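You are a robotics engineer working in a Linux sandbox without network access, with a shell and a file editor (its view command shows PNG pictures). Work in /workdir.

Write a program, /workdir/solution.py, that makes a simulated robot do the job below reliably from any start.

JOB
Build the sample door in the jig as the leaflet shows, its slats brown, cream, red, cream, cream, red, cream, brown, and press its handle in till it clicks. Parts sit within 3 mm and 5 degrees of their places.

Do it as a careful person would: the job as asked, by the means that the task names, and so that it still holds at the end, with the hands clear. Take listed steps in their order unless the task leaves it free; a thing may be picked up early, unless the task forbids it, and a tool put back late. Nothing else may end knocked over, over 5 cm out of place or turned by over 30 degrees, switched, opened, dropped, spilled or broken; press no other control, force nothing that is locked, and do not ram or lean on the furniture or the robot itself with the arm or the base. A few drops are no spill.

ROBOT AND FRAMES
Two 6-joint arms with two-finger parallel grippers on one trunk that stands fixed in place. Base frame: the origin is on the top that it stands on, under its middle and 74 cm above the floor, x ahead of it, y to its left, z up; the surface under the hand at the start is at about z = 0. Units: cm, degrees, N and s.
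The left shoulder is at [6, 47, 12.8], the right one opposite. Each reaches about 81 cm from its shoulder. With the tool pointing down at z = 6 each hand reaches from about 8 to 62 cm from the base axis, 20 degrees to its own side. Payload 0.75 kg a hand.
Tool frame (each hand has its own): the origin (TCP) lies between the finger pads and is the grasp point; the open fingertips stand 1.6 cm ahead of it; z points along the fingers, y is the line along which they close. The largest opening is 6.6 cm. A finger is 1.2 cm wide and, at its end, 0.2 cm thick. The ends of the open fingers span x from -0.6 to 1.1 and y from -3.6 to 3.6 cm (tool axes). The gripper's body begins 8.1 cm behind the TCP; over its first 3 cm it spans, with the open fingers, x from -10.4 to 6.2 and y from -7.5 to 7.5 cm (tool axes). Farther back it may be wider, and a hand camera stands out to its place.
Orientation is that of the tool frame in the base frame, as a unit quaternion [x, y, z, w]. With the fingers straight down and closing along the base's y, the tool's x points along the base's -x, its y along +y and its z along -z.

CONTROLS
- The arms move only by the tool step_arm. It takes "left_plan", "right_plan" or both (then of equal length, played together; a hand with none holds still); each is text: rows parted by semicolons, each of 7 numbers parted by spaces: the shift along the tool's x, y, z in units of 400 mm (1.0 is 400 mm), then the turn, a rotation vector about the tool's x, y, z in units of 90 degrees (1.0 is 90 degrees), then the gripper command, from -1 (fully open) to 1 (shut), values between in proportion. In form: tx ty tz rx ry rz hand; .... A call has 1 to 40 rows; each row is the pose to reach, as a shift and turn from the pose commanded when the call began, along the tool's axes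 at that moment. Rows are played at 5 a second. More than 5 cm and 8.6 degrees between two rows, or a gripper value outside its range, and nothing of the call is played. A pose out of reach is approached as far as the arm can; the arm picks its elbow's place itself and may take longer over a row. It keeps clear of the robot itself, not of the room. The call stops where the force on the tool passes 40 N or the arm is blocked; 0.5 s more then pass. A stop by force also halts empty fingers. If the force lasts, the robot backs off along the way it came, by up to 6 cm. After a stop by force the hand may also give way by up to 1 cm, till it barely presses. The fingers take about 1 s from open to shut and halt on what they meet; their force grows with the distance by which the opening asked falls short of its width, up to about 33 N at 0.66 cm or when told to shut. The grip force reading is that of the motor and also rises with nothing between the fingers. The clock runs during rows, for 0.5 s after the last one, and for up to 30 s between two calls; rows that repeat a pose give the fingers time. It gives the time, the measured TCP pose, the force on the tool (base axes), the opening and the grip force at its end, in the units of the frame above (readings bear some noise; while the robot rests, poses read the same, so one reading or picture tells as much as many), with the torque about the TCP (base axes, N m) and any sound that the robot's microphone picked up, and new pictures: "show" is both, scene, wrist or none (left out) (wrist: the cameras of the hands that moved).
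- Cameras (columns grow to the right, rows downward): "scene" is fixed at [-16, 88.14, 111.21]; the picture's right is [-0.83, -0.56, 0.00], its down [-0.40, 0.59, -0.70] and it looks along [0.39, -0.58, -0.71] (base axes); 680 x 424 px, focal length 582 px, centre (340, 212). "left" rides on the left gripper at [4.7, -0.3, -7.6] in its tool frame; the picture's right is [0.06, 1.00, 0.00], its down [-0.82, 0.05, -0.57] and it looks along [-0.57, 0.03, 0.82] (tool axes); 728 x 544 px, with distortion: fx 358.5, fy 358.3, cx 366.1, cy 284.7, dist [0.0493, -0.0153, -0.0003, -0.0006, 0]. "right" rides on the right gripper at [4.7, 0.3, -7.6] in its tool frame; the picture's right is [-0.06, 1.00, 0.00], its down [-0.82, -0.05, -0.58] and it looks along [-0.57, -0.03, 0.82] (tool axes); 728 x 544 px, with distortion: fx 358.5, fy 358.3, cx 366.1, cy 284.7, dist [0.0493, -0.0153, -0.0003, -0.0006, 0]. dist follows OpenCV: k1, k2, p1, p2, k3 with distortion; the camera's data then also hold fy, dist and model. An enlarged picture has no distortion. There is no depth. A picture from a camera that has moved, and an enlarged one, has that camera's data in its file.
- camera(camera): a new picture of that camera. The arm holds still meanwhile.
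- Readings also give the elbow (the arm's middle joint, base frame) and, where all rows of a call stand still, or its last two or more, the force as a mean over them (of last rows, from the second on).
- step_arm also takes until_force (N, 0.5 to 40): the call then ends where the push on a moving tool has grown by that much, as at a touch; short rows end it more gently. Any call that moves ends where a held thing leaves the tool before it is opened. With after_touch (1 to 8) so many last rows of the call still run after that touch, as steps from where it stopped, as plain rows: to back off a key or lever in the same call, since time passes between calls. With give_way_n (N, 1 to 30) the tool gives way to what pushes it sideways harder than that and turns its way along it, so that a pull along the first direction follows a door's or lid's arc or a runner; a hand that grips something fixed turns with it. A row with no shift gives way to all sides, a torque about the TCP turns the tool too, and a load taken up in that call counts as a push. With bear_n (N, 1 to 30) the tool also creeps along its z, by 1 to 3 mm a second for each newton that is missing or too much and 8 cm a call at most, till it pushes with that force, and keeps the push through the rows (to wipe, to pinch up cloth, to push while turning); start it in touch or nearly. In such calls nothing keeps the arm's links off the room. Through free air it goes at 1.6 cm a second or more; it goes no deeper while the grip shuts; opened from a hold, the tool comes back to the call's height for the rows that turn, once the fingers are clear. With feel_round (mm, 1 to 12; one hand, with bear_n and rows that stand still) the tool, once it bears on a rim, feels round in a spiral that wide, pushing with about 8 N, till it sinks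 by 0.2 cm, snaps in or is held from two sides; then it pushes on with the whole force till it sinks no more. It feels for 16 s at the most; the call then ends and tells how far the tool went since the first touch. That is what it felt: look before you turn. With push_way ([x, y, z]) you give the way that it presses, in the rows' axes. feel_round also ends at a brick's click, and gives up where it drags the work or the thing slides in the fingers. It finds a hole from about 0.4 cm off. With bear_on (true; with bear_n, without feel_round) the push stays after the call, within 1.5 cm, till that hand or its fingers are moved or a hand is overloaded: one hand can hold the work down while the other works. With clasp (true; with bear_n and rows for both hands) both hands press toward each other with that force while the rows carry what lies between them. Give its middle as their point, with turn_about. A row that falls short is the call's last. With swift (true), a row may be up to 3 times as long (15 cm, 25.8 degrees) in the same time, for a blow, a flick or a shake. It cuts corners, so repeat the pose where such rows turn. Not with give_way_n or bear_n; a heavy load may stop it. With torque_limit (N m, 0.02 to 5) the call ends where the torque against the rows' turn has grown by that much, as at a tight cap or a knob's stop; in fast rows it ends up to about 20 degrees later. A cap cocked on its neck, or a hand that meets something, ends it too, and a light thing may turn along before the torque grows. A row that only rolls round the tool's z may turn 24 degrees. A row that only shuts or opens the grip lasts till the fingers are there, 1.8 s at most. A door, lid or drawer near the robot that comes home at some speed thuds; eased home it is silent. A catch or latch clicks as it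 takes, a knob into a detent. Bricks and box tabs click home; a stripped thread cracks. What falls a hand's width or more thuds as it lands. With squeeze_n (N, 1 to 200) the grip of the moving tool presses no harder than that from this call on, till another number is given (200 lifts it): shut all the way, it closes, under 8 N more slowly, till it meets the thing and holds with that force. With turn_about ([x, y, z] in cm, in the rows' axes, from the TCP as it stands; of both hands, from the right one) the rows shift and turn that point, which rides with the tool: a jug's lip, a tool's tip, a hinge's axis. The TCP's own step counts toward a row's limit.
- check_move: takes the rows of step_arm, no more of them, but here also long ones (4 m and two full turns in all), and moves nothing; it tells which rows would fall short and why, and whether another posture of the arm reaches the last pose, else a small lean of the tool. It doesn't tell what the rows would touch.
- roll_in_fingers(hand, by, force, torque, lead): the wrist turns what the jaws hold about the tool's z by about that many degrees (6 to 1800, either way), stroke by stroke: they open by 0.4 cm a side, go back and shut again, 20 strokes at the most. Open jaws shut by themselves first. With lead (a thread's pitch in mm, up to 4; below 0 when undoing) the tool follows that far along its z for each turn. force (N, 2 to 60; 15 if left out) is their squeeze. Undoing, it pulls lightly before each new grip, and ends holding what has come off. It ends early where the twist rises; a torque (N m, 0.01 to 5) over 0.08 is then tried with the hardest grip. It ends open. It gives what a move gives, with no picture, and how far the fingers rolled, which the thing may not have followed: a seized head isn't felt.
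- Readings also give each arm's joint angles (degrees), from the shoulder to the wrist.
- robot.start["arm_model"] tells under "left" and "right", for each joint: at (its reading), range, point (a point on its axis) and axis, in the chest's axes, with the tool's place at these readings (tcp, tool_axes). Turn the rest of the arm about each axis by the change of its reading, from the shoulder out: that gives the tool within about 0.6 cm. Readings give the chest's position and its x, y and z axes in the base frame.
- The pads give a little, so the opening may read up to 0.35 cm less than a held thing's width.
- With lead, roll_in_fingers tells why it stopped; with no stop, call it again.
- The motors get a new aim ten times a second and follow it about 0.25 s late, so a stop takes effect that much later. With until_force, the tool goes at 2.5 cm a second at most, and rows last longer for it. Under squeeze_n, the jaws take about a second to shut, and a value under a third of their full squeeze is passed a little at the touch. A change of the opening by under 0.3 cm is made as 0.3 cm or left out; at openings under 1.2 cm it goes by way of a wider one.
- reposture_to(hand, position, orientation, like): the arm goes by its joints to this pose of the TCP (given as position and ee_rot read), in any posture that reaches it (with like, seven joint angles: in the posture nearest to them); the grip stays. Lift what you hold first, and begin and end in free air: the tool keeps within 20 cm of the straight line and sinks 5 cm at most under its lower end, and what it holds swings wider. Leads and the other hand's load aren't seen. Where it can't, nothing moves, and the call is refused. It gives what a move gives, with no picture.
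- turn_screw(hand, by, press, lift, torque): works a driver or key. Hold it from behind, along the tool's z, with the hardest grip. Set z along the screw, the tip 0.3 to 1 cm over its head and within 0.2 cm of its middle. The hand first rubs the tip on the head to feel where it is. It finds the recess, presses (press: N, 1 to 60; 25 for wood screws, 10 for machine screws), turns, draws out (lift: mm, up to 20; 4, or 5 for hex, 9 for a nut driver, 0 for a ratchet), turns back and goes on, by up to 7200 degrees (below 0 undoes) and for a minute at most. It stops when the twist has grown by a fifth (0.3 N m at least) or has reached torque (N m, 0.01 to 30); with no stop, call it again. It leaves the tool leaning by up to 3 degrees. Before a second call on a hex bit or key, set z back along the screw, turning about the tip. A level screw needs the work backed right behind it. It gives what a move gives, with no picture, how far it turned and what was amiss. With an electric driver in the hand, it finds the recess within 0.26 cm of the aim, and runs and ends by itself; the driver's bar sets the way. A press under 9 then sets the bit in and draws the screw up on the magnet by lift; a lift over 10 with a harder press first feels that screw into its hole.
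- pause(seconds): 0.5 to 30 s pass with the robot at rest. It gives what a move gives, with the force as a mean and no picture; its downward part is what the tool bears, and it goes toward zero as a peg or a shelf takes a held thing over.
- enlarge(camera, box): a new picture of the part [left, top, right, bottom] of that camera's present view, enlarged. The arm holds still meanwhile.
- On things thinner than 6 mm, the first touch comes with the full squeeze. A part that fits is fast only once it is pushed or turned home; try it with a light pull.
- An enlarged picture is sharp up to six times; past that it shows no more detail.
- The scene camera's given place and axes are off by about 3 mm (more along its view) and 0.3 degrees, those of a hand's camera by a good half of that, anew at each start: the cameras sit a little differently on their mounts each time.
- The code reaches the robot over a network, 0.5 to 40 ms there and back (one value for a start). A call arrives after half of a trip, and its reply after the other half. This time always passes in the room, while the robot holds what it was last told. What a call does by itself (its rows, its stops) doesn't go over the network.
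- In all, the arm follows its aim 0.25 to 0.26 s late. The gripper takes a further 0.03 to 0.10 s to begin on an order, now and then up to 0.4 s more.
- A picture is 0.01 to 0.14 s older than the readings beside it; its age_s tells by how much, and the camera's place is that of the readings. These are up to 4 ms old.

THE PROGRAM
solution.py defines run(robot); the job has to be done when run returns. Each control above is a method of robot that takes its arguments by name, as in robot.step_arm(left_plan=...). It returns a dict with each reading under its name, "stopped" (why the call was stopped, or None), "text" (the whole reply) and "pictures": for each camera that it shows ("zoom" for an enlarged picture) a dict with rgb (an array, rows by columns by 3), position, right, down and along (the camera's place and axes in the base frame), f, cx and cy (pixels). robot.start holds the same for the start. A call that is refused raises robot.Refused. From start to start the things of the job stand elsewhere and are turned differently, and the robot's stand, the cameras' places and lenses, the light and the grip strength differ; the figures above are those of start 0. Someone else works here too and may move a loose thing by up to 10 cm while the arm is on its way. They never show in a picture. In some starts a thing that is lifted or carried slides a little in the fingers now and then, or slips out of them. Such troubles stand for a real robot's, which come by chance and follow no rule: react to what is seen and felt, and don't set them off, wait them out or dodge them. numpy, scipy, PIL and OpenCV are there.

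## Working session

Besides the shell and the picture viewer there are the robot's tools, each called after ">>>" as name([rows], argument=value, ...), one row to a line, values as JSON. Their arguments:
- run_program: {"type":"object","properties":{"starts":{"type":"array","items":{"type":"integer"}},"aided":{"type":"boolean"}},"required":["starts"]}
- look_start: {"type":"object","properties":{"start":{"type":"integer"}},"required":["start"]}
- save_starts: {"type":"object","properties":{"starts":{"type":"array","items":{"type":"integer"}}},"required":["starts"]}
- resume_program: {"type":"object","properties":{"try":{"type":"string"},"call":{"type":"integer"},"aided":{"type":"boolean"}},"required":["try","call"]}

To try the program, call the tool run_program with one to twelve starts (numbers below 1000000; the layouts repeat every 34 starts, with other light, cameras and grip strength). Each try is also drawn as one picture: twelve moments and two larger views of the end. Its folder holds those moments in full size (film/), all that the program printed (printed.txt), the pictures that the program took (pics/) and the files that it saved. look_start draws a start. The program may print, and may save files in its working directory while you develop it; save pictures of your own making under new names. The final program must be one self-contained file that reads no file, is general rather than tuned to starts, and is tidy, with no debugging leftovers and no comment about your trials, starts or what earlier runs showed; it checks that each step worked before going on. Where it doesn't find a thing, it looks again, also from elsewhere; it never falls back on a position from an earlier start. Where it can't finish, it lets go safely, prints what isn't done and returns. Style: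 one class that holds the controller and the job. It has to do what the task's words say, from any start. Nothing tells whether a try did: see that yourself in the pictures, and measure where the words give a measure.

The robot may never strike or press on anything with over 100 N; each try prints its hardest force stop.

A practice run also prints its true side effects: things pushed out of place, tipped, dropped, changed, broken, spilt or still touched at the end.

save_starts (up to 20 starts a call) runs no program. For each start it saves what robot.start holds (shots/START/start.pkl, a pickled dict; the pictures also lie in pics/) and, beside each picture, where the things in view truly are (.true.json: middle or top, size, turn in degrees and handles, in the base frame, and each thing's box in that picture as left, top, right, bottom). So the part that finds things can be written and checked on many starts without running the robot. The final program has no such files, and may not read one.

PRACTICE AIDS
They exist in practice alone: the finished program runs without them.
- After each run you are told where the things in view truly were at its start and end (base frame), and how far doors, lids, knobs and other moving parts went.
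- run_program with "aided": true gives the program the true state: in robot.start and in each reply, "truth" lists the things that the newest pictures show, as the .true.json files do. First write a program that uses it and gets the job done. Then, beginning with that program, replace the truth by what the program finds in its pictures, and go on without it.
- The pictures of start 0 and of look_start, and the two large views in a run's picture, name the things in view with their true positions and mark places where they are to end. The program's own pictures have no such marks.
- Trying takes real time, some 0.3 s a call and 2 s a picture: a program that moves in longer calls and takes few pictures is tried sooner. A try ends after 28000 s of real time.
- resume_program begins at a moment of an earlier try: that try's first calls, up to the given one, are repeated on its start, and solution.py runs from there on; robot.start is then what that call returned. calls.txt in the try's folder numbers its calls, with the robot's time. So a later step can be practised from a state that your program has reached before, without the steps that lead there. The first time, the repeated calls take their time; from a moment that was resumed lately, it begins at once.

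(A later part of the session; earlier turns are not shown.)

View /tmp/s1.png

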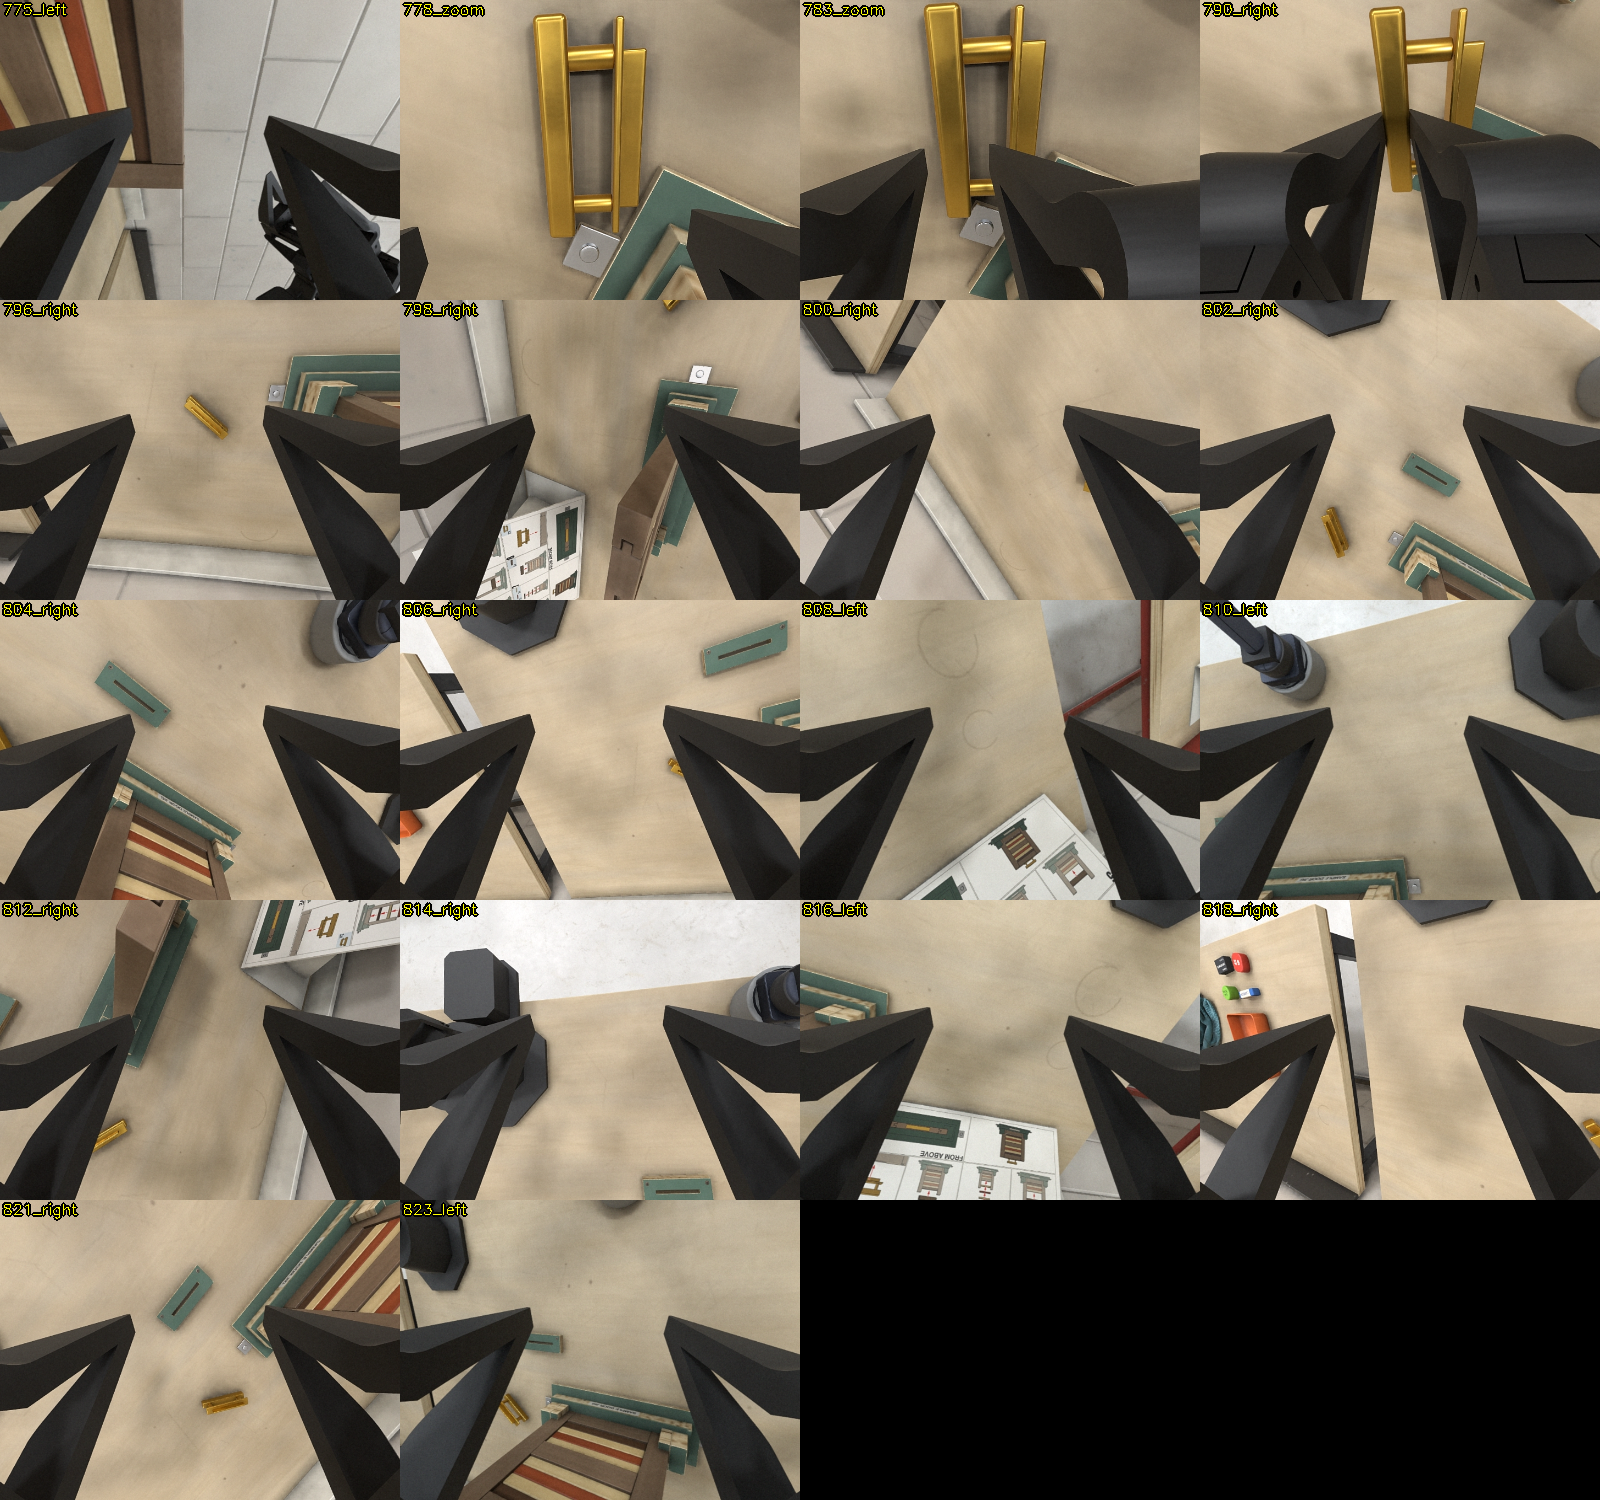

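```bash
cd /workdir; sed -n 1450,1935p solution.py
```

```text
    # ------------------------------------------------------------ choosing grasps

    def seat_route(self, part, place):
        """Poses that the part passes on its way down to where it is let go, from where it hovers."""
        rise = {"stile": 7.5, "handle": 3.0}.get(part.kind, DOOR_TOP + 2 + part.shape.half[2] - place[2, 3])
        rest = 0 if part.kind in ("stile", "handle") else 1.2
        return shift(0, 0, np.linspace(rise, rest, 2 + int((rise - rest) / 0.7))) @ place

    def retreat(self, part, tools):
        """Two poses by which the hand leaves a seated part; going square to the door keeps a bar level."""
        if part.kind in ("stile", "handle"):
            return [tools @ shift(0, 0, -3), tools @ shift(0, 0, -8)]
        normal = self.jig.pose[:3, 1]
        free = shift(*np.multiply.outer(normal, -3.5 * np.sign(tools[..., :3, 2] @ normal))) @ tools
        return [free, shift(0, 0, 1.8) @ free @ shift(0, 0, -4.5)]

    def seatings(self, hand, part, place, grasps):
        """The ways in which this hand can seat the part with these grasps, best first."""
        poses, margins = np.array([grasp.pose for grasp in grasps]), np.array([grasp.margin for grasp in grasps])
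        found = []
        for flip in part.shape.flips:
            route = self.seat_route(part, place @ flip)
            tools = route[:, None] @ poses
            joints = self.solve(hand, tools)
            room = slack(joints).min(0)
            local = (inverse(self.jig.pose) @ tools[0])[:, :3]
            fits = ((room > 3 + 3 * margins) & (abs(np.diff(joints, axis=0)).max((0, 2)) < 7 - margins)
                    & (local[:, 2, 2] < 0.35 - 0.1 * margins))
            if part.kind not in ("stile", "handle"):
                fits &= abs(local[:, 2, 1]) > 0.9
            for k in np.nonzero(fits)[0]:
                grasp = grasps[k]
                off = abs((route[-1] @ grasp.pose)[2, 3] - 11) / 2.5 if part.kind == "stile" else abs(grasp.spot) / 1.5
                found.append(Record(cost=off + abs(grasp.lean) / 40 + 20 / room[k], hand=hand, grasp=grasp,
                                    place=place @ flip, route=route, joints=joints[:, k]))
        return sorted(found, key=lambda seating: seating.cost)

    def rows_clear(self, part, seating):
        """Checks a seating against the room; the lowest bars are let go before the hand comes too near the bench."""
        hand, grasp, margin = seating.hand, seating.grasp, 0.3 * seating.grasp.margin
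        meter = self.gap_meter(hand, self.room([part]), grasp.width)
        clear = meter(seating.joints) > 0.1 + margin / 2
        if clear[0]:
            leaving = self.solve(hand, np.array(self.retreat(part, seating.route @ grasp.pose)))
            clear &= self.gap_meter(hand, self.room([part] + self.built), grasp.width)(seating.joints) > 0.6 + margin
        count = np.argmin(np.r_[clear, False])
        while count and (meter(leaving[:, count - 1]).min() < 0.35 + margin
                         or slack(leaving[:, count - 1]).min() < 5 * margin - 1):
            count -= 1
        if count == 0:
            return False
        height = seating.route[count - 1, 2, 3]
        fall = height - seating.route[-1, 2, 3]
        seating.route, seating.joints = seating.route[:count], seating.joints[:count]
        seating.cost += fall / 1.5
        balanced = abs(grasp.spot) < (0.7 if part.kind == "rail" else 1.6)
        return fall < 0.1 or (part.kind not in ("stile", "handle") and height < 13 and balanced)

    def good_seatings(self, hand, part, place, grasps, count=12):
        options = (seating for seating in self.seatings(hand, part, place, grasps) if self.rows_clear(part, seating))
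        return sorted(itertools.islice(options, count), key=lambda seating: seating.cost) if grasps else []

    def pickings(self, hand, part, twists=TWISTS[0], pairs=None):
        """The grasps with which this hand can take the part from the bench, best first.

        With a twist, the hand leans across the part or stands askew to it, and the closing fingers turn the part.
        """
        roll = np.degrees(np.arctan2(-part.pose[2, 1], part.pose[2, 2]))
        upper = round(roll / 90) % 4
        options = [(grasp, *twist) for grasp in grasps_for(part.kind) if grasp.side == upper for twist in twists]
        if not options:
            return []
        (grasps, rolls, skews), pairs = map(np.array, zip(*options)), pairs or self.room([part])[1:]
        axes = grasps[0].middle @ shift([grasp.spot for grasp in grasps], 0, 0)
        twisted = axes @ turn("x", roll) @ turn("z", skews) @ turn("x", rolls - 90 * upper) @ inverse(axes)
        rises = shift(0, 0, 0.5 * (grasps[0].width + 1.1) * abs(np.sin(np.radians(rolls))))
        tools = rises @ part.pose @ twisted @ np.array([grasp.pose for grasp in grasps])
        back = np.array([0, 1.5, 4, 9])[:, None]
        joints = self.solve(hand, np.concatenate([tools @ shift(0, 0, -back), [shift(0, 0, 7) @ tools]]))
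        room, found, body = slack(joints).min(0), [], part.shape.spheres
        own = [(part.pose, HANDLE_FOOT)] if part.kind == "handle" else []
        meter, packed = cache(lambda opening: self.gap_meter(hand, pairs + own, opening)), solids(pairs)
        for k in np.nonzero(above_bench(tools) & (room > 3) & (abs(np.diff(joints[:4], axis=0)).max((0, 2)) < 30))[0]:
            grasp = grasps[k]
            if skews[k]:
                sweep = between(part.pose, part.pose @ twisted[k], (0.5, 1))
                if gap_to(packed, carry(sweep, body[:, :3]), body[:, 3]).min() < 0:
                    continue
            openings = [OPEN] if skews[k] else grasp.width + np.array([1.1] if rolls[k] else [1.1, grasp.spare])
            gap, opening = max(((min(meter(opening)(joints[:, k]).min(), 0.8), opening) for opening in openings),
                               key=lambda option: option[0] + 0.2 * option[1])
            if gap > 0.1:
                cost = (abs(grasp.lean) / 25 + (abs(rolls[k]) + abs(skews[k])) / 8 + 15 / room[k] + 0.5 / gap
                        + length((joints[3, k] - PARKED[hand]) * JOINT_WEIGHT) / 150
                        + sum(5 / (1 + (length(step_of(inverse(failed) @ tools[k]) / (1, 1, 1, 8, 8, 8)) / 3) ** 2)
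                              for failed in self.failed_grasps))
                found.append(Record(cost=cost, hand=hand, grasp=grasp, opening=opening, joints=joints[:, k],
                                    tool=tools[k], twisted=twisted[k], rise=rises[k]))
        return sorted(found, key=lambda picking: picking.cost)

    def hands_fit(self, first, second):
        """Whether two grasps leave room for each other as the second closes in and the first draws back."""
        spheres = np.vstack([ARM_SPHERES[2], finger_spheres(second.width + second.spare)])
        packed = solids([(first.pose, np.concatenate([HAND_BOXES, finger_boxes(first.width + 0.6 * first.spare)]))])
        poses = np.concatenate([second.pose @ shift(0, 0, -np.array([0, 2, 4.])),
                                first.pose @ shift(0, 0, np.array([2, 4.])) @ inverse(first.pose) @ second.pose])
        return gap_to(packed, carry(poses, spheres[:, :3]), spheres[:, 3]).min()

    def meeting(self, giver, part, first, second, onward):
        """Where in the air the part can pass between two grasps: the joints of both arms, the taker's drawn back."""
        taker, count = OTHER[giver], 6000
        poses = shift(*self.random.uniform((12, -28, 10), (42, 28, 32), (count, 3)).T)
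        poses[:, :3, :3] = Rotation.random(count, random_state=self.random).as_matrix()
        back = shift(0, 0, -np.array([0, 3.5, 7]))[:, None]
        give, take = self.solve(giver, poses @ first.pose @ back), self.solve(taker, poses @ second.pose @ back)
        room = np.minimum(slack(give).min(0), slack(take).min(0))
        smooth = np.maximum(abs(give[0] - give[2]), abs(take[0] - take[2])).max(1) < 35
        cost = (length((give[0] - self.joints(giver)) * JOINT_WEIGHT) + length((take[0] - onward) * JOINT_WEIGHT)
                + 300 / np.maximum(room, 1) + 2 * poses[:, 2, 3])
        held = Record(grasp=inverse(first.pose), shape=part.shape)
        giver_gaps = self.gap_meter(giver, self.room([part]), first.width + 0.6 * first.spare, held)
        taker_gaps = self.gap_meter(taker, self.room([part]), second.width + second.spare)
        chosen = np.nonzero((room > 6) & smooth)[0]
        for k in chosen[np.argsort(cost[chosen])][:150]:
            if giver_gaps(give[:, k]).min() > 3 and taker_gaps(take[:, k]).min() > 3:
                links = self.arm_boxes(giver, give[0, k])[:2]
                if self.gap_meter(taker, links)(take[:, k]).min() > 3:
                    return Record(give=give[0, k], take=take[2, k], pose=poses[k])
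        return None

    def plan_handover(self, giver, part, first, place):
        """The other hand's grasp and the meeting for the best of its seatings that can be reached, or None."""
        taker = OTHER[giver]
        seatings = (seating for seating in self.seatings(taker, part, place, grasps_for(part.kind))
                    if self.hands_fit(first, seating.grasp) > 0.6 + 0.3 * first.margin
                    and self.rows_clear(part, seating))
        for seating in sorted(itertools.islice(seatings, 10), key=lambda seating: seating.cost):
            meeting = self.meeting(giver, part, first, seating.grasp, seating.joints[0])
            if meeting:
                return seating.grasp, meeting
        return None

    def plan_relay(self, giver, part, first, place):
        """As plan_handover, where the other hand is only to hold the part while the giver takes a new grasp."""
        onward = self.good_seatings(giver, part, place, grasps_for(part.kind))
        plainest = sorted(grasps_for(part.kind), key=lambda grasp: abs(grasp.lean) + 5 * abs(grasp.spot))
        grasps = (grasp for grasp in plainest
                  if self.hands_fit(first, grasp) > 0.9 and any(self.hands_fit(grasp, s.grasp) > 1.2 for s in onward))
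        for grasp in itertools.islice(grasps, 8):
            meeting = self.meeting(giver, part, first, grasp, PARKED[OTHER[giver]])
            if meeting:
                return grasp, meeting
        return None

    def plan_pick(self, part, place, twists):
        """The best grasp for taking the part: one that can seat it, or one from which the other hand can take it."""
        options = []
        for hand in HANDS:
            pickings = self.pickings(hand, part, twists)
            if not pickings:
                continue
            for seating in self.good_seatings(hand, part, place, [picking.grasp for picking in pickings], 8):
                picking = next(picking for picking in pickings if picking.grasp is seating.grasp)
                options.append((picking.cost + seating.cost, picking, True))
            onward = self.good_seatings(OTHER[hand], part, place, grasps_for(part.kind), 40)
            for picking in pickings[:60]:
                seating = next((s for s in onward if self.hands_fit(picking.grasp, s.grasp) > 0.9), None)
                if seating:
                    options.append((picking.cost + seating.cost + 3 + abs(picking.grasp.spot) / 4, picking, False))
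        for _, picking, direct in sorted(options, key=lambda option: option[0])[:12]:
            if direct or self.plan_handover(picking.hand, part, picking.grasp, place):
                return picking
        return None

    def any_picking(self, part, pairs=None, choices=TWISTS):
        """The best grasp for only moving a part, or None."""
        for twists in choices:
            pickings = [picking for hand in HANDS for picking in self.pickings(hand, part, twists, pairs)]
            if pickings:
                return min(pickings, key=lambda picking: picking.cost + abs(picking.grasp.spot) / 3)
        return None

    def touching(self, part, point, offsets):
        """How shut fingertips best get to a point of a part and through these offsets; the last is only an aim.

        This gives the hand, the tool's pose at the point and the joints on the way, or None.
        """
        across, along, twist = np.mgrid[-80:81:10, -60:61:10, 0:360:90].reshape(3, -1)
        tools = (self.door_axes(point) @ turn("x", across) @ turn("y", along) @ turn("x", 180) @ turn("z", twist)
                 @ shift(-0.6, 0, -1.6))
        options = []
        for hand in HANDS:
            joints = self.solve(hand, shift(*np.transpose(offsets))[:, None] @ tools)
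            room = slack(joints).min(0)
            cost = abs(across) / 12 + abs(along) / 25 + 40 / np.maximum(room, 1) + (twist % 180 == 0)
            chosen = np.nonzero((room > 5) & (abs(np.diff(joints, axis=0)).max((0, 2)) < 20))[0]
            gaps = self.gap_meter(hand, self.room([part]), 0)
            clear = (k for k in chosen[np.argsort(cost[chosen])] if gaps(joints[:-1, k]).min() > 0.4)
            options += [(cost[k], hand, tools[k], joints[:-1, k]) for k in itertools.islice(clear, 1)]
        return min(options)[1:] if options else None

    # ------------------------------------------------------------ taking a part

    def holder(self):
        return next((hand for hand in HANDS if self.arms[hand].held), None)

    def holds(self, hand, grasp):
        return -0.27 < self.width(hand) - grasp.width < 0.1

    def forget(self, part, spot, spread):
        """Gives a part up as lost, to be looked for around this spot first."""
        self.loose = [other for other in self.loose if other is not part]
        self.unseen = 0.04 + np.exp(-0.5 * (length(BENCH[..., :2] - spot[:2]) / spread) ** 2)
        self.disturbed, self.surveyed = True, False

    def mistrust(self, part):
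        """Has a part looked at afresh before it is tried again."""
        part.inspected, part.rank = False, 0.8
        if part.examined:
            self.forget(part, part.pose[:3, 3], 9)

    def sight_loose(self, hand, part, leeway):
        """Looks at a part on the bench and puts it where this arm finds it. False if it isn't there."""
        view = self.take_picture(hand, carry(part.pose, corners(part.shape.bounds + [[-2], [2]])))
        others, fits = [other for other in self.things() if other is not part], []
        for tilt in (0.2, 4.0):
            free, seen = self.camera_freedom(view), Record(shape=part.shape, pose=part.pose)
            lying = freedom([seen], shift(*part.pose[:3, 3]), [leeway, leeway, 0.1 * tilt, tilt, tilt, 6 * leeway])
            fit_edges([view], [seen], others, [free, lying])
            pose = self.camera_pose(hand, view.read) @ inverse(view.pose) @ seen.pose
            fits.append((seen.found * (seen.shown >= 12) - 0.03 * tilt, tilt, pose))
            if fits[-1][0] > 0.85:
                break
        found, _, pose = max(fits)
        if found > 0.55:
            part.pose, view.pose = pose, self.camera_pose(hand, view.read)
            if self.tell_rail(part, [view]):
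                self.surveyed = False
                raise Setback("a rail isn't as it seemed from afar")
        return found > 0.55

    def pick(self, part, picking):
        hand, grasp, arm = picking.hand, picking.grasp, self.arms[picking.hand]
        arm.opening = OPEN
        self.failed_grasps.append(picking.tool)
        self.go(hand, picking.joints[3], picking.joints)
        for back, leeway in ((2.5, 0.6), (0, 0.15)):
            if not self.sight_loose(hand, part, leeway):
                self.forget(part, part.pose[:3, 3], 9)
                raise Setback(f"the {part.kind} isn't where it was")
            tool, arm.opening = picking.rise @ part.pose @ picking.twisted @ grasp.pose, picking.opening
            if self.gap_meter(hand, self.room([part])[1:], picking.opening)(self.solve(hand, tool)) < -0.1:
                raise Setback(f"the fingers have no room at the {part.kind}")
            aim = tool @ shift(0, 0, -back)
            went = self.glide(hand, [aim @ shift(0, 0, -2), aim], 1.5 if back else 0.7)
            if not went or (self.settle(hand, aim, 0.13, 4 if back else 2) > 0.55 and not back):
                self.mistrust(part)
                raise Setback(f"the {hand} hand doesn't get to the {part.kind}")
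        self.grip(hand, 0)
        if not self.holds(hand, grasp):
            self.grip(hand, picking.opening)
            self.forget(part, part.pose[:3, 3], 9)
            raise Setback(f"the {hand} hand has missed the {part.kind}")
        self.loose, self.failed_grasps = [other for other in self.loose if other is not part], self.failed_grasps[:-1]
        self.note_hold(hand, part, grasp, part.pose @ picking.twisted)
        part.setbacks = 0
        self.glide(hand, [shift(0, 0, 1.5) @ tool, shift(0, 0, 7) @ tool], 1.2)
        self.check_hold(hand)

    def drag(self, part):
        """Draws a part to where it can be grasped, with shut fingers over its far edge; False if there is no way."""
        pairs, body, up = self.room([part])[1:], part.shape.spheres, np.array([0, 0, 1.0])
        top = part.pose[:3, 3] + up * (abs(part.pose[2, 1:3]) @ part.shape.half[1:])
        for far, heading in itertools.product((6, 10), self.random.permutation(np.arange(0, 360, 20))):
            ahead = turn("z", heading)[:3, 0]
            way = np.outer(np.linspace(0, far, 6), ahead)
            poses = shift(*way.T) @ part.pose
            gaps = gap_to(solids(pairs), carry(poses, body[:, :3]), body[:, 3])
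            sooner = Record(kind=part.kind, shape=part.shape, pose=poses[-2])
            if gaps[1:].min() > min(gaps[0] - 0.05, 0.3) and self.any_picking(sooner, pairs, TWISTS[:1]):
                edge = top - ahead * (0.5 + (part.shape.half / (abs(ahead @ part.pose[:3, :3]) + 1e-6)).min())
                touch = self.touching(part, edge, [3.5 * up, *way, way[-1] + 3.5 * up])
                if touch:
                    break
        else:
            return False
        hand, tool, joints = touch
        self.arms[hand].opening = OPEN
        self.go(hand, joints[0], joints)
        if self.sight_loose(hand, part, 0.6):
            tool = shift(*(part.pose - poses[0])[:3, 3]) @ tool
            self.poise(hand, tool)
            tools = shift(*(way - 0.8 * up).T) @ tool
            if self.glide(hand, tools[:1], 0.4):
                self.glide(hand, tools[1:], 0.5)
            self.lift_off(hand, self.tool(hand))
        self.forget(part, poses[-1, :3, 3], 7)
        return True

    def poise(self, hand, tool):
        """Shuts the fingers and brings them to rest just over this pose."""
        self.grip(hand, 0)
        self.glide(hand, [shift(0, 0, 0.8) @ tool], 0.8)
        self.settle(hand, shift(0, 0, 0.8) @ tool)

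    def lift_off(self, hand, tool):
        """Raises shut fingertips from a part and opens them a little on the way, so that nothing clings to them."""
        self.glide(hand, [shift(0, 0, 1.2 + min(self.tool(hand)[2, 3] - tool[2, 3], 0)) @ tool], 0.8)
        self.grip(hand, 1.2)
        self.glide(hand, [shift(0, 0, 3.5) @ tool], 0.8)

    def note_hold(self, hand, part, hold, pose):
        """Notes that a hand has shut on a part that was at this pose; the pads bring it square and into their middle.

        part.in_hand is how it lies in the hand; part.grasp also takes in what the arm's model is off by just now.
        """
        off = step_of(inverse(self.tool(hand)) @ pose @ hold.pose)
        part.grasp = part.in_hand = pose_of(off * (1, 0, 1, 0, 1, 0)) @ inverse(hold.pose)
        part.hold, self.arms[hand].held = hold, part

    def check_hold(self, hand):
        part = self.arms[hand].held
        if self.width(hand) < part.hold.width - 0.45:
            raise Setback(f"the {part.kind} has slipped out of the {hand} hand")

    def take(self, kind, stuff, place):
        """Picks up a part of this kind and stuff or, where the fingers can't get at one, a part in their way."""
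        def matches():
            parts = [part for part in self.loose if (part.kind, part.stuff) == (kind, stuff)]
            return sorted(parts, key=lambda part: -part.rank)

        if not self.search_bench(matches, 16):
            for part in self.surplus():
                self.mistrust(part)
            raise Setback(f"no {stuff} {kind} is to be seen")
        for twists, part in itertools.product(TWISTS[:3], matches()):
            if not part.inspected and (kind == "stile" or part.rank < 1.1):
                return self.inspect(part)
            picking = self.plan_pick(part, place, twists)
            if picking:
                return self.pick(part, picking)
        for part in matches():
            near = sorted(self.loose, key=lambda other: length(other.pose[:3, 3] - part.pose[:3, 3]))
            for other in near[:5]:
                picking = self.any_picking(part, self.room([part, other])[1:]) and self.any_picking(other)
                if picking:
                    return self.pick(other, picking)
        if any(map(self.drag, matches())):
            return None
        for part in matches():
            self.mistrust(part)
        raise Setback(f"there is no grasp for the {stuff} {kind}")

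    def make_room(self):
        """Picks up a part that lies in the door's way or that the door would put out of reach; False if none does."""
        door = (self.jig.pose, DOOR_HULL)
        pairs = self.room(self.loose)[1:] + [door]
        for part in self.loose:
            in_the_way = gap_to(solids([door]), carry(part.pose, part.shape.spheres[:, :3]), np.zeros(1)) < 0.3
            if in_the_way or (part.kind != "stile" and not self.any_picking(part, pairs, TWISTS[:1])):
                if not part.inspected and part.rank < 1.1:
                    self.inspect(part)
                    return True
                picking = self.any_picking(part)
                if picking:
                    self.pick(part, picking)
                    return True
        return False

    def sight_held(self, hand, leeway, view=None, bodies=(), freedoms=()):
        """Fits the part in this hand in the hand's own view, and with other bodies in a view from the other hand.

        The part may have slid or pivoted between the pads. This gives its pose, or None if it isn't made out.
        """
        self.check_hold(hand)
        part, own = self.arms[hand].held, self.take_picture(hand)
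        tool = self.camera_pose(hand, own.read) @ inverse(self.mount(hand))
        pads, views = shift(0.6, 0, 0.8), [own] if view is None else [own, view]
        others = [other for other in self.things() if not among(other, bodies)]
        starts, fits = [body.pose for body in bodies], []
        for slide, pivot, handicap in SLIPS:
            if any(fit.merit > 0.89 - handicap for fit in fits):
                break
            slipped = pads @ turn("y", pivot) @ inverse(pads) @ part.in_hand @ shift(slide, 0, 0)
            seen = Record(shape=part.shape, pose=tool @ slipped)
            for body, pose in zip(bodies, starts):
                body.pose = pose
            spread = np.r_[0.4, 0, 0.3, 0, 4, 0] * (1.8 if handicap else leeway) + (0, 0.05, 0, 1.2, 0, 0.6)
            cameras = [self.camera_freedom(own, [seen])] + [self.camera_freedom(other) for other in views[1:]]
            fit_edges(views, [seen, *bodies], others, [freedom([seen], tool @ pads, spread), *cameras, *freedoms])
            fits.append(Record(merit=(seen.found * seen.shown + 1) / (seen.shown + 2) - handicap, pose=seen.pose,
                               poses=[thing.pose for thing in (*views, *bodies)]))
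        best = max(fits, key=lambda fit: fit.merit)
        made_out = best.merit > (0.72 if view is None else 0.64)
        for thing, pose in zip((*views, *bodies), best.poses) if made_out else zip(bodies, starts):
            thing.pose = pose
        if not made_out:
            return None
        part.in_hand = self.mount(hand) @ inverse(own.pose) @ best.pose
        part.grasp = part.in_hand if view is None else inverse(tool) @ best.pose
        return best.pose

    def hand_over(self, giver, grasp, meeting):
        """Passes the held part to the other hand, unless it has shifted on the way and a new plan is needed."""
        taker, part = OTHER[giver], self.arms[giver].held
        planned = part.in_hand
        self.go(giver, meeting.give)
        self.sight_held(giver, 1.0)
        if not alike(planned, part.in_hand, 1, 8):
            return
        self.arms[taker].opening = OPEN
        self.go(taker, meeting.take)
        for back, leeway in ((3.0, 1.0), (0, 0.4)):
            view = self.take_picture(taker)
            pose = self.sight_held(giver, leeway, view)
            if pose is None:
                raise Setback(f"the {part.kind} isn't made out in the {giver} hand")
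            pose = self.camera_pose(taker, view.read) @ inverse(view.pose) @ pose
            if not alike(planned, part.in_hand, 3.5, 20) or self.hands_fit(self.true_grasp(part), grasp) < 0.25:
                raise Setback(f"the {part.kind} has slid too far to be handed over like this")
            aim, self.arms[taker].opening = pose @ grasp.pose @ shift(0, 0, -back), grasp.width + grasp.spare
            if not self.glide(taker, [aim @ shift(0, 0, -1.5), aim], 1.2):
                raise Setback(f"the {taker} hand was stopped at the {part.kind}")
        if self.settle(taker, aim, 0.18, 8) > 0.45:
            raise Setback(f"the {taker} hand doesn't get to the {part.kind}")
        self.check_hold(giver)
        self.grip(taker, 0)
        if not self.holds(taker, grasp):
            self.grip(taker, grasp.width + grasp.spare)
            raise Setback(f"the {taker} hand has missed the {part.kind}")
        opening, self.arms[giver].held = part.hold.width + 0.6 * part.hold.spare, None
        self.note_hold(taker, part, grasp, pose)
        self.grip(giver, opening)
        self.glide(giver, [self.tool(giver) @ shift(0, 0, -7)])
        self.arms[giver].opening = OPEN

    def true_grasp(self, part):
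        """The grasp as the part now lies in the hand; its spot is where the fingertips reach farthest over the part."""
        pose, axes = inverse(part.in_hand), part.hold.middle @ turn("x", 90 * part.hold.side)
        tips = carry(inverse(axes) @ pose, [(0.1, 0, 1.6), (1.1, 0, 1.6)])
        spot = np.interp(tips[0, 2] - tips[1, 2], (-0.2, 0.2), tips[:, 0])
        return Record(**{**vars(part.hold), "pose": pose, "spot": spot, "margin": 0})

    def put_down(self, hand):
        """Lays the held part on a free spot of the bench, well within reach and away from the jig.

        A part that has pivoted far in the fingers is set down on one end, so that the hand stays above the bench.
        """
        arm, count = self.arms[hand], 4000
        part, planned = arm.held, arm.held.in_hand
        height = 0.67 if part.kind == "handle" and part.hold.side % 2 else part.shape.half[2 - part.hold.side % 2]
        tilts = np.array(sorted(range(-170, 181, 10), key=abs))
        rises = height + 0.1 + part.shape.half[0] * abs(np.sin(np.radians(tilts)))
        rests = shift(0, 0, rises) @ turn("y", tilts) @ turn("x", -90 * part.hold.side)
        least = np.argmax(above_bench(rests @ inverse(planned)))
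        x, y, heading = self.random.uniform((14, -44, 0), (48, 44, 360), (count, 3)).T
        poses = shift(x, y, 0) @ turn("z", heading) @ rests[least]
        joints = self.solve(hand, shift(0, 0, np.array([0, 7]))[:, None] @ poses @ inverse(planned))
        chosen = np.nonzero(slack(joints).min(0) > 6)[0][:800]
        if not len(chosen):
            raise Setback(f"the {part.kind} can't be laid down as it is held")
        gaps = self.gap_meter(hand, self.room()[1:], part.hold.width + 2, part)(joints[0, chosen])
        from_jig = gap_to(solids([(self.jig.pose, JIG_HULL)]), poses[chosen, None, :3, 3], np.zeros(1), 14)
        reach = length(poses[chosen, :2, 3] - shoulder_of(hand)[:2, 3])
        merit = 2 * np.minimum(gaps, 3) + from_jig / 4 - abs(reach - 36) / 10 + self.random.uniform(0, 1, len(chosen))
        if gaps[merit.argmax()] < 0.5:
            raise Setback(f"there is no free spot for the {part.kind}")
        best = chosen[merit.argmax()]
        self.go(hand, joints[1, best], joints[:, best])
        self.sight_held(hand, 1.0)
        if not alike(planned, part.in_hand, 2.5, 15):
            raise Setback(f"the {part.kind} has shifted in the {hand} hand")
        tool = poses[best] @ inverse(part.in_hand)
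        down = self.glide(hand, [tool], 0.5) and self.tool(hand)[2, 3] < tool[2, 3] + 0.6
        if not down and part.setbacks < 4:
            self.glide(hand, [shift(0, 0, 7) @ tool])
            raise Setback(f"something lies where the {part.kind} was to be laid down")
        self.grip(hand, part.hold.width + 0.7 * part.hold.spare)
        part.pose, part.rank, arm.held = shift(0, 0, -0.1) @ poses[best], 1.2, None
        part.inspected = part.examined = True
        self.loose.append(part)
        if tilts[least] or not down:
            self.forget(part, part.pose[:3, 3], 7)
        self.glide(hand, [self.tool(hand) @ shift(0, 0, -7)])

    # ------------------------------------------------------------ seating a part
```

```bash
cd /workdir; sed -n 1935,2291p solution.py
```

```text
    # ------------------------------------------------------------ seating a part

    def place_for(self, step):
        kind = STEPS[step][0]
        if kind == "stile":
            return self.jig.pose @ turn("z", 180 * step) @ shift(POCKET_MIDDLE, 0, POCKET_FLOOR + 12) @ turn("y", -90)
        below = DECK + sum(2 * SHAPES[kind].half[2] for kind, _ in STEPS[2:step])
        return self.jig.pose @ shift(0, 0, below + (HANDLE_RISE if kind == "handle" else SHAPES[kind].half[2]))

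    def door_axes(self, position):
        return frame(position, self.jig.pose[:3, :3].T)

    def door_play(self, scale=1.0):
        """Puts the stiles and the upper bars in their places for a fit; gives them, the jig and the play they have."""
        parts, freedoms = self.built[:2] + self.built[2:][-2:], []
        for part in parts:
            part.pose = part.place
            if part.kind == "stile":
                about, play = (*part.place[:2, 3], POCKET_FLOOR), [0.03, 0.04, 0.05, 0.4 * scale, 0.4 * scale, 1]
            else:
                about, play = part.place[:3, 3], [0.1 * scale, 0.12 * scale, 0.03, 1, 0.1, 0.5]
            freedoms.append(freedom([part], self.door_axes(about), play))
        return [self.jig, *parts], freedoms

    def mouth(self, part, place):
        """The frame in the middle of the opening that takes a part, as it was last seen."""
        if part.kind == "stile":
            return frame((*place[:2, 3], POCKET_TOP), [-place[:3, 2], np.cross(place[:3, 2], [0, 0, 1]), [0, 0, 1]])
        if part.kind == "handle":
            middle, along = carry(self.built[-1].pose, [(0, 0, 1.5)])[0], self.built[-1].pose[:3, 0]
        else:
            ends = [carry(stile.pose, [(12 * np.sign(stile.pose[2, 0]), 0, 1.2)])[0] for stile in self.built[:2]]
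            middle, along = np.mean(ends, 0), ends[0] - ends[1]
        along = unit(along * (1, 1, 0)) * np.sign(along @ self.jig.pose[:3, 0])
        return frame(middle, [along, np.cross([0, 0, 1], along), [0, 0, 1]])

    def watch(self, part, seating, points):
        """Brings the held part over its place, and the other hand to where its camera sees these points."""
        hand, watcher = seating.hand, OTHER[seating.hand]
        side, rows = np.array([0, SIDE[watcher], 0]), [0, len(seating.joints) // 2, -1]
        toward, distance = 0.7 * side + (0, 0, 0.75), 26
        if part.kind == "stile":
            toward, distance = side + (0, 0, 0.8), 24
        elif part.kind == "handle":
            toward, distance = 0.7 * side + (-0.35, 0, 0.6), 20
        avoid = [pair for joints in seating.joints[rows] for pair in self.arm_boxes(hand, joints, seating.grasp.width)]
        swept = [(pose, part.shape.bounds) for pose in seating.route[rows]]
        self.arms[watcher].opening = OPEN
        joints = self.viewpoint(watcher, points, toward, distance, avoid=avoid, glass=swept,
                                without=self.built + [self.jig])
        if joints is None:
            raise Setback(f"there is no view of the {part.kind}'s place")
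        with suppress(Setback):
            self.go(watcher, joints)
        self.go(hand, self.solve(hand, seating.route[0] @ inverse(part.grasp)))
        if abs(self.joints(watcher) - joints).max() > 4:
            self.go(watcher, joints)

    def sight_at_door(self, hand, points, leeway):
        """Finds the held part and the door in the views of both hands, and makes sure of a rail's top once more."""
        part, view = self.arms[hand].held, self.take_picture(OTHER[hand], points)
        part.pose = seen = self.sight_held(hand, leeway, view, *self.door_play())
        if seen is None:
            raise Setback(f"the {part.kind} isn't made out over the door")
        if self.tell_rail(part, [view]):
            over = inverse(seen) @ part.pose
            part.in_hand, part.grasp = part.in_hand @ over, part.grasp @ over
            part.hold = Record(**{**vars(part.hold), "side": (part.hold.side + 2 * (over[2, 2] < 0)) % 4})
            raise Setback("a rail isn't as it seemed on the bench")
        return seen

    def carry_through(self, hand, poses, pace=0.25):
        """Takes the held part through these poses; False if the arm was stopped."""
        return self.glide(hand, np.array(poses) @ inverse(self.arms[hand].held.grasp), pace)

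    def thread(self, part, seating):
        """Works the held part into its opening and sees that it is in.

        The fits are closer than the arms can aim. So the part comes in tilted, one corner first: that corner slides
        over the rim till it drops in and is caught by the far wall, which then guides the rest.
        """
        hand, way = seating.hand, ENTRIES.get(part.kind, ENTRIES["rail"])
        mouth = self.mouth(part, seating.place)
        upright = frame((0, 0, 0), (inverse(mouth) @ seating.place)[:3, :3].round().T)
        foot = shift(0, 0, abs(upright[2, :3]) @ -part.shape.bounds[0]) @ upright
        points = carry(mouth, way.sights)
        self.watch(part, seating, points)
        window = carry(mouth, corners(way.window))

        def poses(keys):
            along, across, up, pitch, roll = np.array(keys, float).T
            return (self.mouth(part, seating.place) @ shift(along, across, up) @ shift(*way.corner, 0)
                    @ turn("y", pitch) @ turn("x", -roll) @ shift(*-np.array(way.corner), 0) @ foot)

        for attempt in range(4):
            self.sight_at_door(hand, window, 1.0)
            hover = poses([way.keys[0]])[0]
            self.carry_through(hand, [shift(0, 0, 0.8) @ hover, hover], 0.7)
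            self.settle(hand, hover @ inverse(part.grasp))
            self.sight_at_door(hand, window, 0.3)
            self.carry_through(hand, poses(np.array(way.keys[1:]) * (1, 1 + 0.25 * attempt, 1, 1, 1)))
            pose = inverse(self.mouth(part, seating.place)) @ self.sight_at_door(hand, window, 0.6)
            ends = carry(pose @ inverse(foot), [(way.corner[0], 0, 0), (-way.corner[0], 0, 0)])
            if ends[:, 2].max() < -way.depth and abs(ends[:, 1]).max() < 0.3:
                return
            self.glide(hand, [shift(0, 0, 1.6 - way.keys[-1][2]) @ self.tool(hand)], 0.5)
        raise Setback(f"the {part.kind} doesn't go in")

    def seat(self, part, seating):
        """Threads the held part in, lets it down and lets go of it.

        The lowest rail has to slide the last bit by itself and jams if it tilts, so the fingers leave it briskly and
        with hardly any play.
        """
        hand, arm = seating.hand, self.arms[seating.hand]
        self.clicked, lowest = False, len(self.built) == 2
        self.thread(part, seating)
        if part.kind == "stile":
            foot = self.mouth(part, seating.place) @ shift(0, 0, POCKET_FLOOR - POCKET_TOP)
            out, up, lean = np.transpose([(0.25, 3.2, 3), (0.25, 1.2, 3), (0.05, 0.6, 1), (0, 0, 0)])
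            self.carry_through(hand, foot @ shift(out, 0, up) @ turn("y", -lean) @ inverse(foot) @ seating.place, 0.4)
        elif part.kind != "handle":
            self.carry_through(hand, seating.route[-1:], 0.8)
        self.grip(hand, part.hold.width + (0.06 if lowest else 1.6 if part.kind == "stile" else 0.6))
        part.pose = part.place = seating.place
        part.hand, arm.held = hand, None
        self.built.append(part)
        free, away = self.retreat(part, self.tool(hand))
        self.glide(hand, [free], 3.6 if lowest else 0.9)
        arm.opening = OPEN
        self.glide(hand, [free, away])

    def sight_built(self, view, guesses):
        """Finds the newest part of the door in a view; gives how far its two ends stand over their places, or None."""
        part, fits = self.built.pop(), []
        for guess in guesses:
            bodies, freedoms = self.door_play()
            seen = Record(shape=part.shape, pose=guess)
            play = [0.06, 0.15, 0.5, 0.5, 0.5, 1] if part.kind == "stile" else [0.05, 0.13, 0.5, 1.5, 2.5, 0.6]
            free = freedom([seen], self.door_axes(guess[:3, 3]), play)
            others = [other for other in self.things() if not among(other, bodies)]
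            fit_edges([view], [seen, *bodies], others, [free, self.camera_freedom(view), *freedoms])
            ends = carry(seen.pose, part.shape.bounds * (1, 0, 0)) - carry(part.place, part.shape.bounds * (1, 0, 0))
            if seen.shown >= 10 and seen.found > 0.72 and ends[:, 2].min() > -0.4:
                fits.append(Record(merit=seen.found - 0.05 * (ends[:, 2].max() > 0.3), pose=seen.pose, camera=view.pose,
                                   heights=ends[:, 2]))
                if fits[-1].merit > 0.85:
                    break
        self.door_play()
        self.built.append(part)
        if not fits:
            return None
        best = max(fits, key=lambda fit: fit.merit)
        part.pose, view.pose = best.pose, best.camera
        return best.heights

    def hangs(self, part):
        """The poses in which a part may have come to rest on its way down, lowest first."""
        about = self.door_axes(part.place[:3, 3])
        if part.kind in ("stile", "handle"):
            return [shift(0, 0, rise) @ part.place for rise in np.arange(0, 6 if part.kind == "stile" else 1, 0.9)]
        return [shift(0, 0, rise + abs(tilt) / 7.2) @ about @ turn("y", tilt) @ inverse(about) @ part.place
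                for rise in np.arange(0, DOOR_TOP + 2.5 - about[2, 3], 1.3) for tilt in (0, 8, -8, 16, -16)]

    def press(self, part, point, travel):
        """Presses down on a point of a built part with shut fingers, till it clicks or stands firm."""
        touch = self.touching(part, point, np.outer([3.5, 1, -travel, -travel - 2.5], (0, 0, 1)))
        if touch is None:
            raise Setback(f"no hand gets at the {part.kind} to press it")
        (hand, tool, joints), force = touch, 33 if part.kind == "handle" and not self.clicked else 18
        self.arms[hand].opening = OPEN
        self.go(hand, joints[0], joints)
        view, on_part = self.take_picture(hand), inverse(part.pose) @ tool
        if self.sight_built(view, [part.pose]) is not None:
            tool = self.camera_pose(hand, view.read) @ inverse(view.pose) @ part.pose @ on_part
        self.poise(hand, tool)
        resting, clicked, self.clicked = self.reading[hand + "_force"][2], self.clicked, False
        for down in np.arange(0, travel + 7, 0.5):
            went = self.glide(hand, [shift(0, 0, -down) @ tool], 0.25)
            push, sunk = abs(self.reading[hand + "_force"][2] - resting), tool[2, 3] - self.tool(hand)[2, 3]
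            if self.clicked or not went or push > force or sunk > travel + 1.2:
                break
        self.clicked |= clicked
        self.lift_off(hand, tool)

    def confirm(self):
        """Sees that the newest part sits in its place, and presses it down where it stands high or has to click."""
        part = self.built[-1]
        hand, presses, misses = part.hand, 0, 0
        heights = self.sight_built(self.take_picture(hand), [part.place])
        if heights is not None and heights.max() > 0.22 and part.kind != "handle":
            heights = None
        while presses < 5:
            if heights is not None:
                if heights.max() < (0.35 if presses else 0.22) and (self.clicked or part.kind != "handle"):
                    part.pose, self.confirmed = part.place, len(self.built)
                    return
                top = part.pose[:3, 3] + (0, 0, abs(part.place[2, :3]) @ part.shape.half)
                if part.kind not in ("stile", "handle"):
                    top += part.pose[:3, 0] * np.clip(10 * (heights[1] - heights[0]), -4.5, 4.5)
                self.press(part, top, max(top[2] - part.place[2, 3] - abs(part.place[2, :3]) @ part.shape.half, 0))
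                presses += 1
            points = carry(part.pose, corners(part.shape.bounds + [[-1], [1]]))
            view = self.look_from(hand, points, (-1, 0.5 * SIDE[hand], 0.6), 26, without=self.built + [self.jig])
            heights = view and self.sight_built(view, self.hangs(part))
            if heights is None:
                hand, misses = OTHER[hand], misses + 1
            if misses >= 4:
                self.forget(self.built.pop(), part.place[:3, 3], 14)
                raise Setback(f"the {part.kind} isn't in the door")
        raise Stuck(f"the {part.kind} doesn't go home")

    def sight_leans(self, views):
        """Fits the door and its jig in these views; gives how far each stile's top is off, in the jig's axes."""
        bodies, freedoms = self.door_play(2.5)
        others = [other for other in self.things() if not among(other, bodies)]
        if views:
            fit_edges(views, bodies, others, [*map(self.camera_freedom, views), *freedoms])
        if not views or self.jig.shown < 40 or min(body.found for body in bodies[:3]) < 0.6:
            raise Setback("the door isn't made out in its jig")
        offs = [(stile.pose - stile.place) @ (11 * stile.place[2, 0], 0, 0, 1) for stile in self.built[:2]]
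        return (np.array(offs) @ self.jig.pose)[:, :2]

    def straighten(self, number, lean):
        """Takes a leaning stile by its top and sets it upright, which takes the bars along."""
        stile, hand, opening = self.built[number], HANDS[number], 4.0
        tools = np.array([stile.place @ grasp.pose for grasp in grasps_for("stile")
                          if grasp.side == 2 and grasp.spot * stile.place[2, 0] > 7])
        joints = self.solve(hand, tools @ shift(0, 0, -np.array([7, 3, 0]))[:, None])
        gaps = self.gap_meter(hand, self.room([stile]), opening)(joints).reshape(3, -1).min(0)
        merit = np.minimum(slack(joints).min(0), 20) + 10 * tools[:, 2, 0] - 100 * (gaps < 0.5)
        if merit.max() < 12:
            raise Setback("no hand gets at the leaning stile")
        self.go(hand, joints[0, merit.argmax()], joints[:, merit.argmax()])
        views = [self.take_picture(hand), self.take_picture(OTHER[hand])]
        self.sight_leans(views)
        tool = self.camera_pose(hand, views[0].read) @ inverse(views[0].pose) @ tools[merit.argmax()]
        self.arms[hand].opening = opening
        try:
            if not self.glide(hand, [tool @ shift(0, 0, -4), tool], 0.9) or self.settle(hand, tool) > 0.4:
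                raise Setback(f"the {hand} hand doesn't get to the leaning stile")
            self.grip(hand, 0)
            across = self.sight_leans([self.take_picture(eye) for eye in HANDS])[number, 1]
            self.settle(hand, shift(*self.jig.pose[:3, :2] @ (-0.9 * lean[0], -0.9 * across)) @ self.tool(hand), 0.05)
        finally:
            self.grip(hand, opening)
            self.glide(hand, [tool @ shift(0, 0, -7)])

    def square(self):
        """Measures how upright the stiles stand, since the jig leaves them some play, and sets them right."""
        points = carry(self.jig.pose, corners(box(12, 2, (3, DOOR_TOP))))
        for attempt in range(6):
            try:
                views = [self.look_from(hand, points, (-1, 0.7 * SIDE[hand], 0.7), 33, without=self.built + [self.jig])
                         for hand in HANDS]
                leans = self.sight_leans([view for view in views if view])
                worst = length(leans).argmax()
                if length(leans[worst]) < 0.16 + 0.01 * attempt:
                    print(f"The tops of the stiles are within {10 * length(leans[worst]):.1f} mm of their places.")
                    return
                self.straighten(worst, leans[worst])
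            except Setback as trouble:
                print(f"Squaring the door: {trouble}.")
        raise Stuck("the door isn't seen to stand upright")

    # ------------------------------------------------------------ the job

    def advance(self):
        """Does the next thing that the next part needs: picking it up, handing it over, seating it or checking it."""
        step, hand = len(self.built), self.holder()
        if self.confirmed < step:
            return self.confirm()
        place = self.place_for(step)
        if hand is None and not self.surveyed:
            self.search_bench(lambda: not self.missing(), 14)
            self.surveyed = True
        if hand is None:
            return self.make_room() or self.take(*STEPS[step], place)
        part = self.arms[hand].held
        self.sight_held(hand, 1.0)
        if (part.kind, part.stuff) != STEPS[step] or part.setbacks >= 4:
            return self.put_down(hand)
        grasp = self.true_grasp(part)
        seatings = self.good_seatings(hand, part, place, [grasp])
        if seatings:
            return self.seat(part, seatings[0])
        plan = self.plan_handover(hand, part, grasp, place) or self.plan_relay(hand, part, grasp, place)
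        return self.hand_over(hand, *plan) if plan else self.put_down(hand)

    def withdraw(self, hand):
        """Backs a hand out of a tight spot by the straight line that leaves it the most room."""
        arm, tool = self.arms[hand], self.tool(hand)
        gaps = self.gap_meter(hand, self.room() + self.other_arm(hand), held=arm.held)
        if gaps(self.joints(hand))[0] > 2:
            return
        up, back, options = np.array([0, 0, 1.0]), -tool[:3, 2], []
        for way in [up] if arm.held else [back, unit(back + up)]:
            for far in (2, 4, 6):
                joints = self.solve(hand, shift(*np.outer(way, np.linspace(0.5, far, 8))) @ tool)
                if slack(joints).min() > 0:
                    options.append((np.minimum(gaps(joints), 2.5).sum() + (way is back), shift(*way * far) @ tool))
        if options:
            if arm.adrift:
                self.anchor(hand)
            self.glide(hand, [max(options, key=lambda option: option[0])[1]], 0.8)

    def recover(self):
        """After a setback: notes a part that has left the hand, and gets both hands into free air."""
        hand = self.holder()
        if hand:
            self.grip(hand, 0)
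            part = self.arms[hand].held
            part.setbacks += 1
            if self.width(hand) < part.hold.width - 0.45:
                self.arms[hand].held = None
                self.forget(part, self.tool(hand)[:3, 3], 14)
        for hand in sorted(HANDS, key=lambda hand: self.arms[hand].held is not None):
            self.withdraw(hand)

    def attempt(self, action, *arguments):
        """Carries out an action; after a setback it says so, gets ready for the next one and gives False."""
        try:
            action(*arguments)
        except (Setback, self.robot.Refused) as trouble:
            print(f"Setback with {self.confirmed} parts in place: {trouble}.")
            with suppress(Setback, self.robot.Refused):
                self.recover()
            return False
        return True

    def finish(self):
        """Lays down what is still held and takes both hands away from the door."""
        for hand in HANDS:
            self.attempt(self.withdraw, hand)
            for _ in range(8):
                if self.arms[hand].held:
                    self.attempt(self.put_down, hand)
            self.attempt(self.go, hand, PARKED[hand])

    def build(self):
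        effort = Counter()
        try:
            self.survey()
            while (step := self.confirmed) < len(STEPS):
                if effort[step] > 60:
                    raise Stuck(f"the {STEPS[step][0]} can't be brought into its place")
                effort[step] += 1 if self.attempt(self.advance) else 3
            print("The door is built and its handle has clicked in.")
            self.square()
        except (Setback, Stuck) as trouble:
            left = ", ".join(f"{stuff} {kind}" for kind, stuff in STEPS[self.confirmed:])
            print(f"Not done: {trouble}." + (f" Not in place: {left}." if left else ""))
        self.finish()


def run(robot):
    DoorBuilder(robot).build()
```

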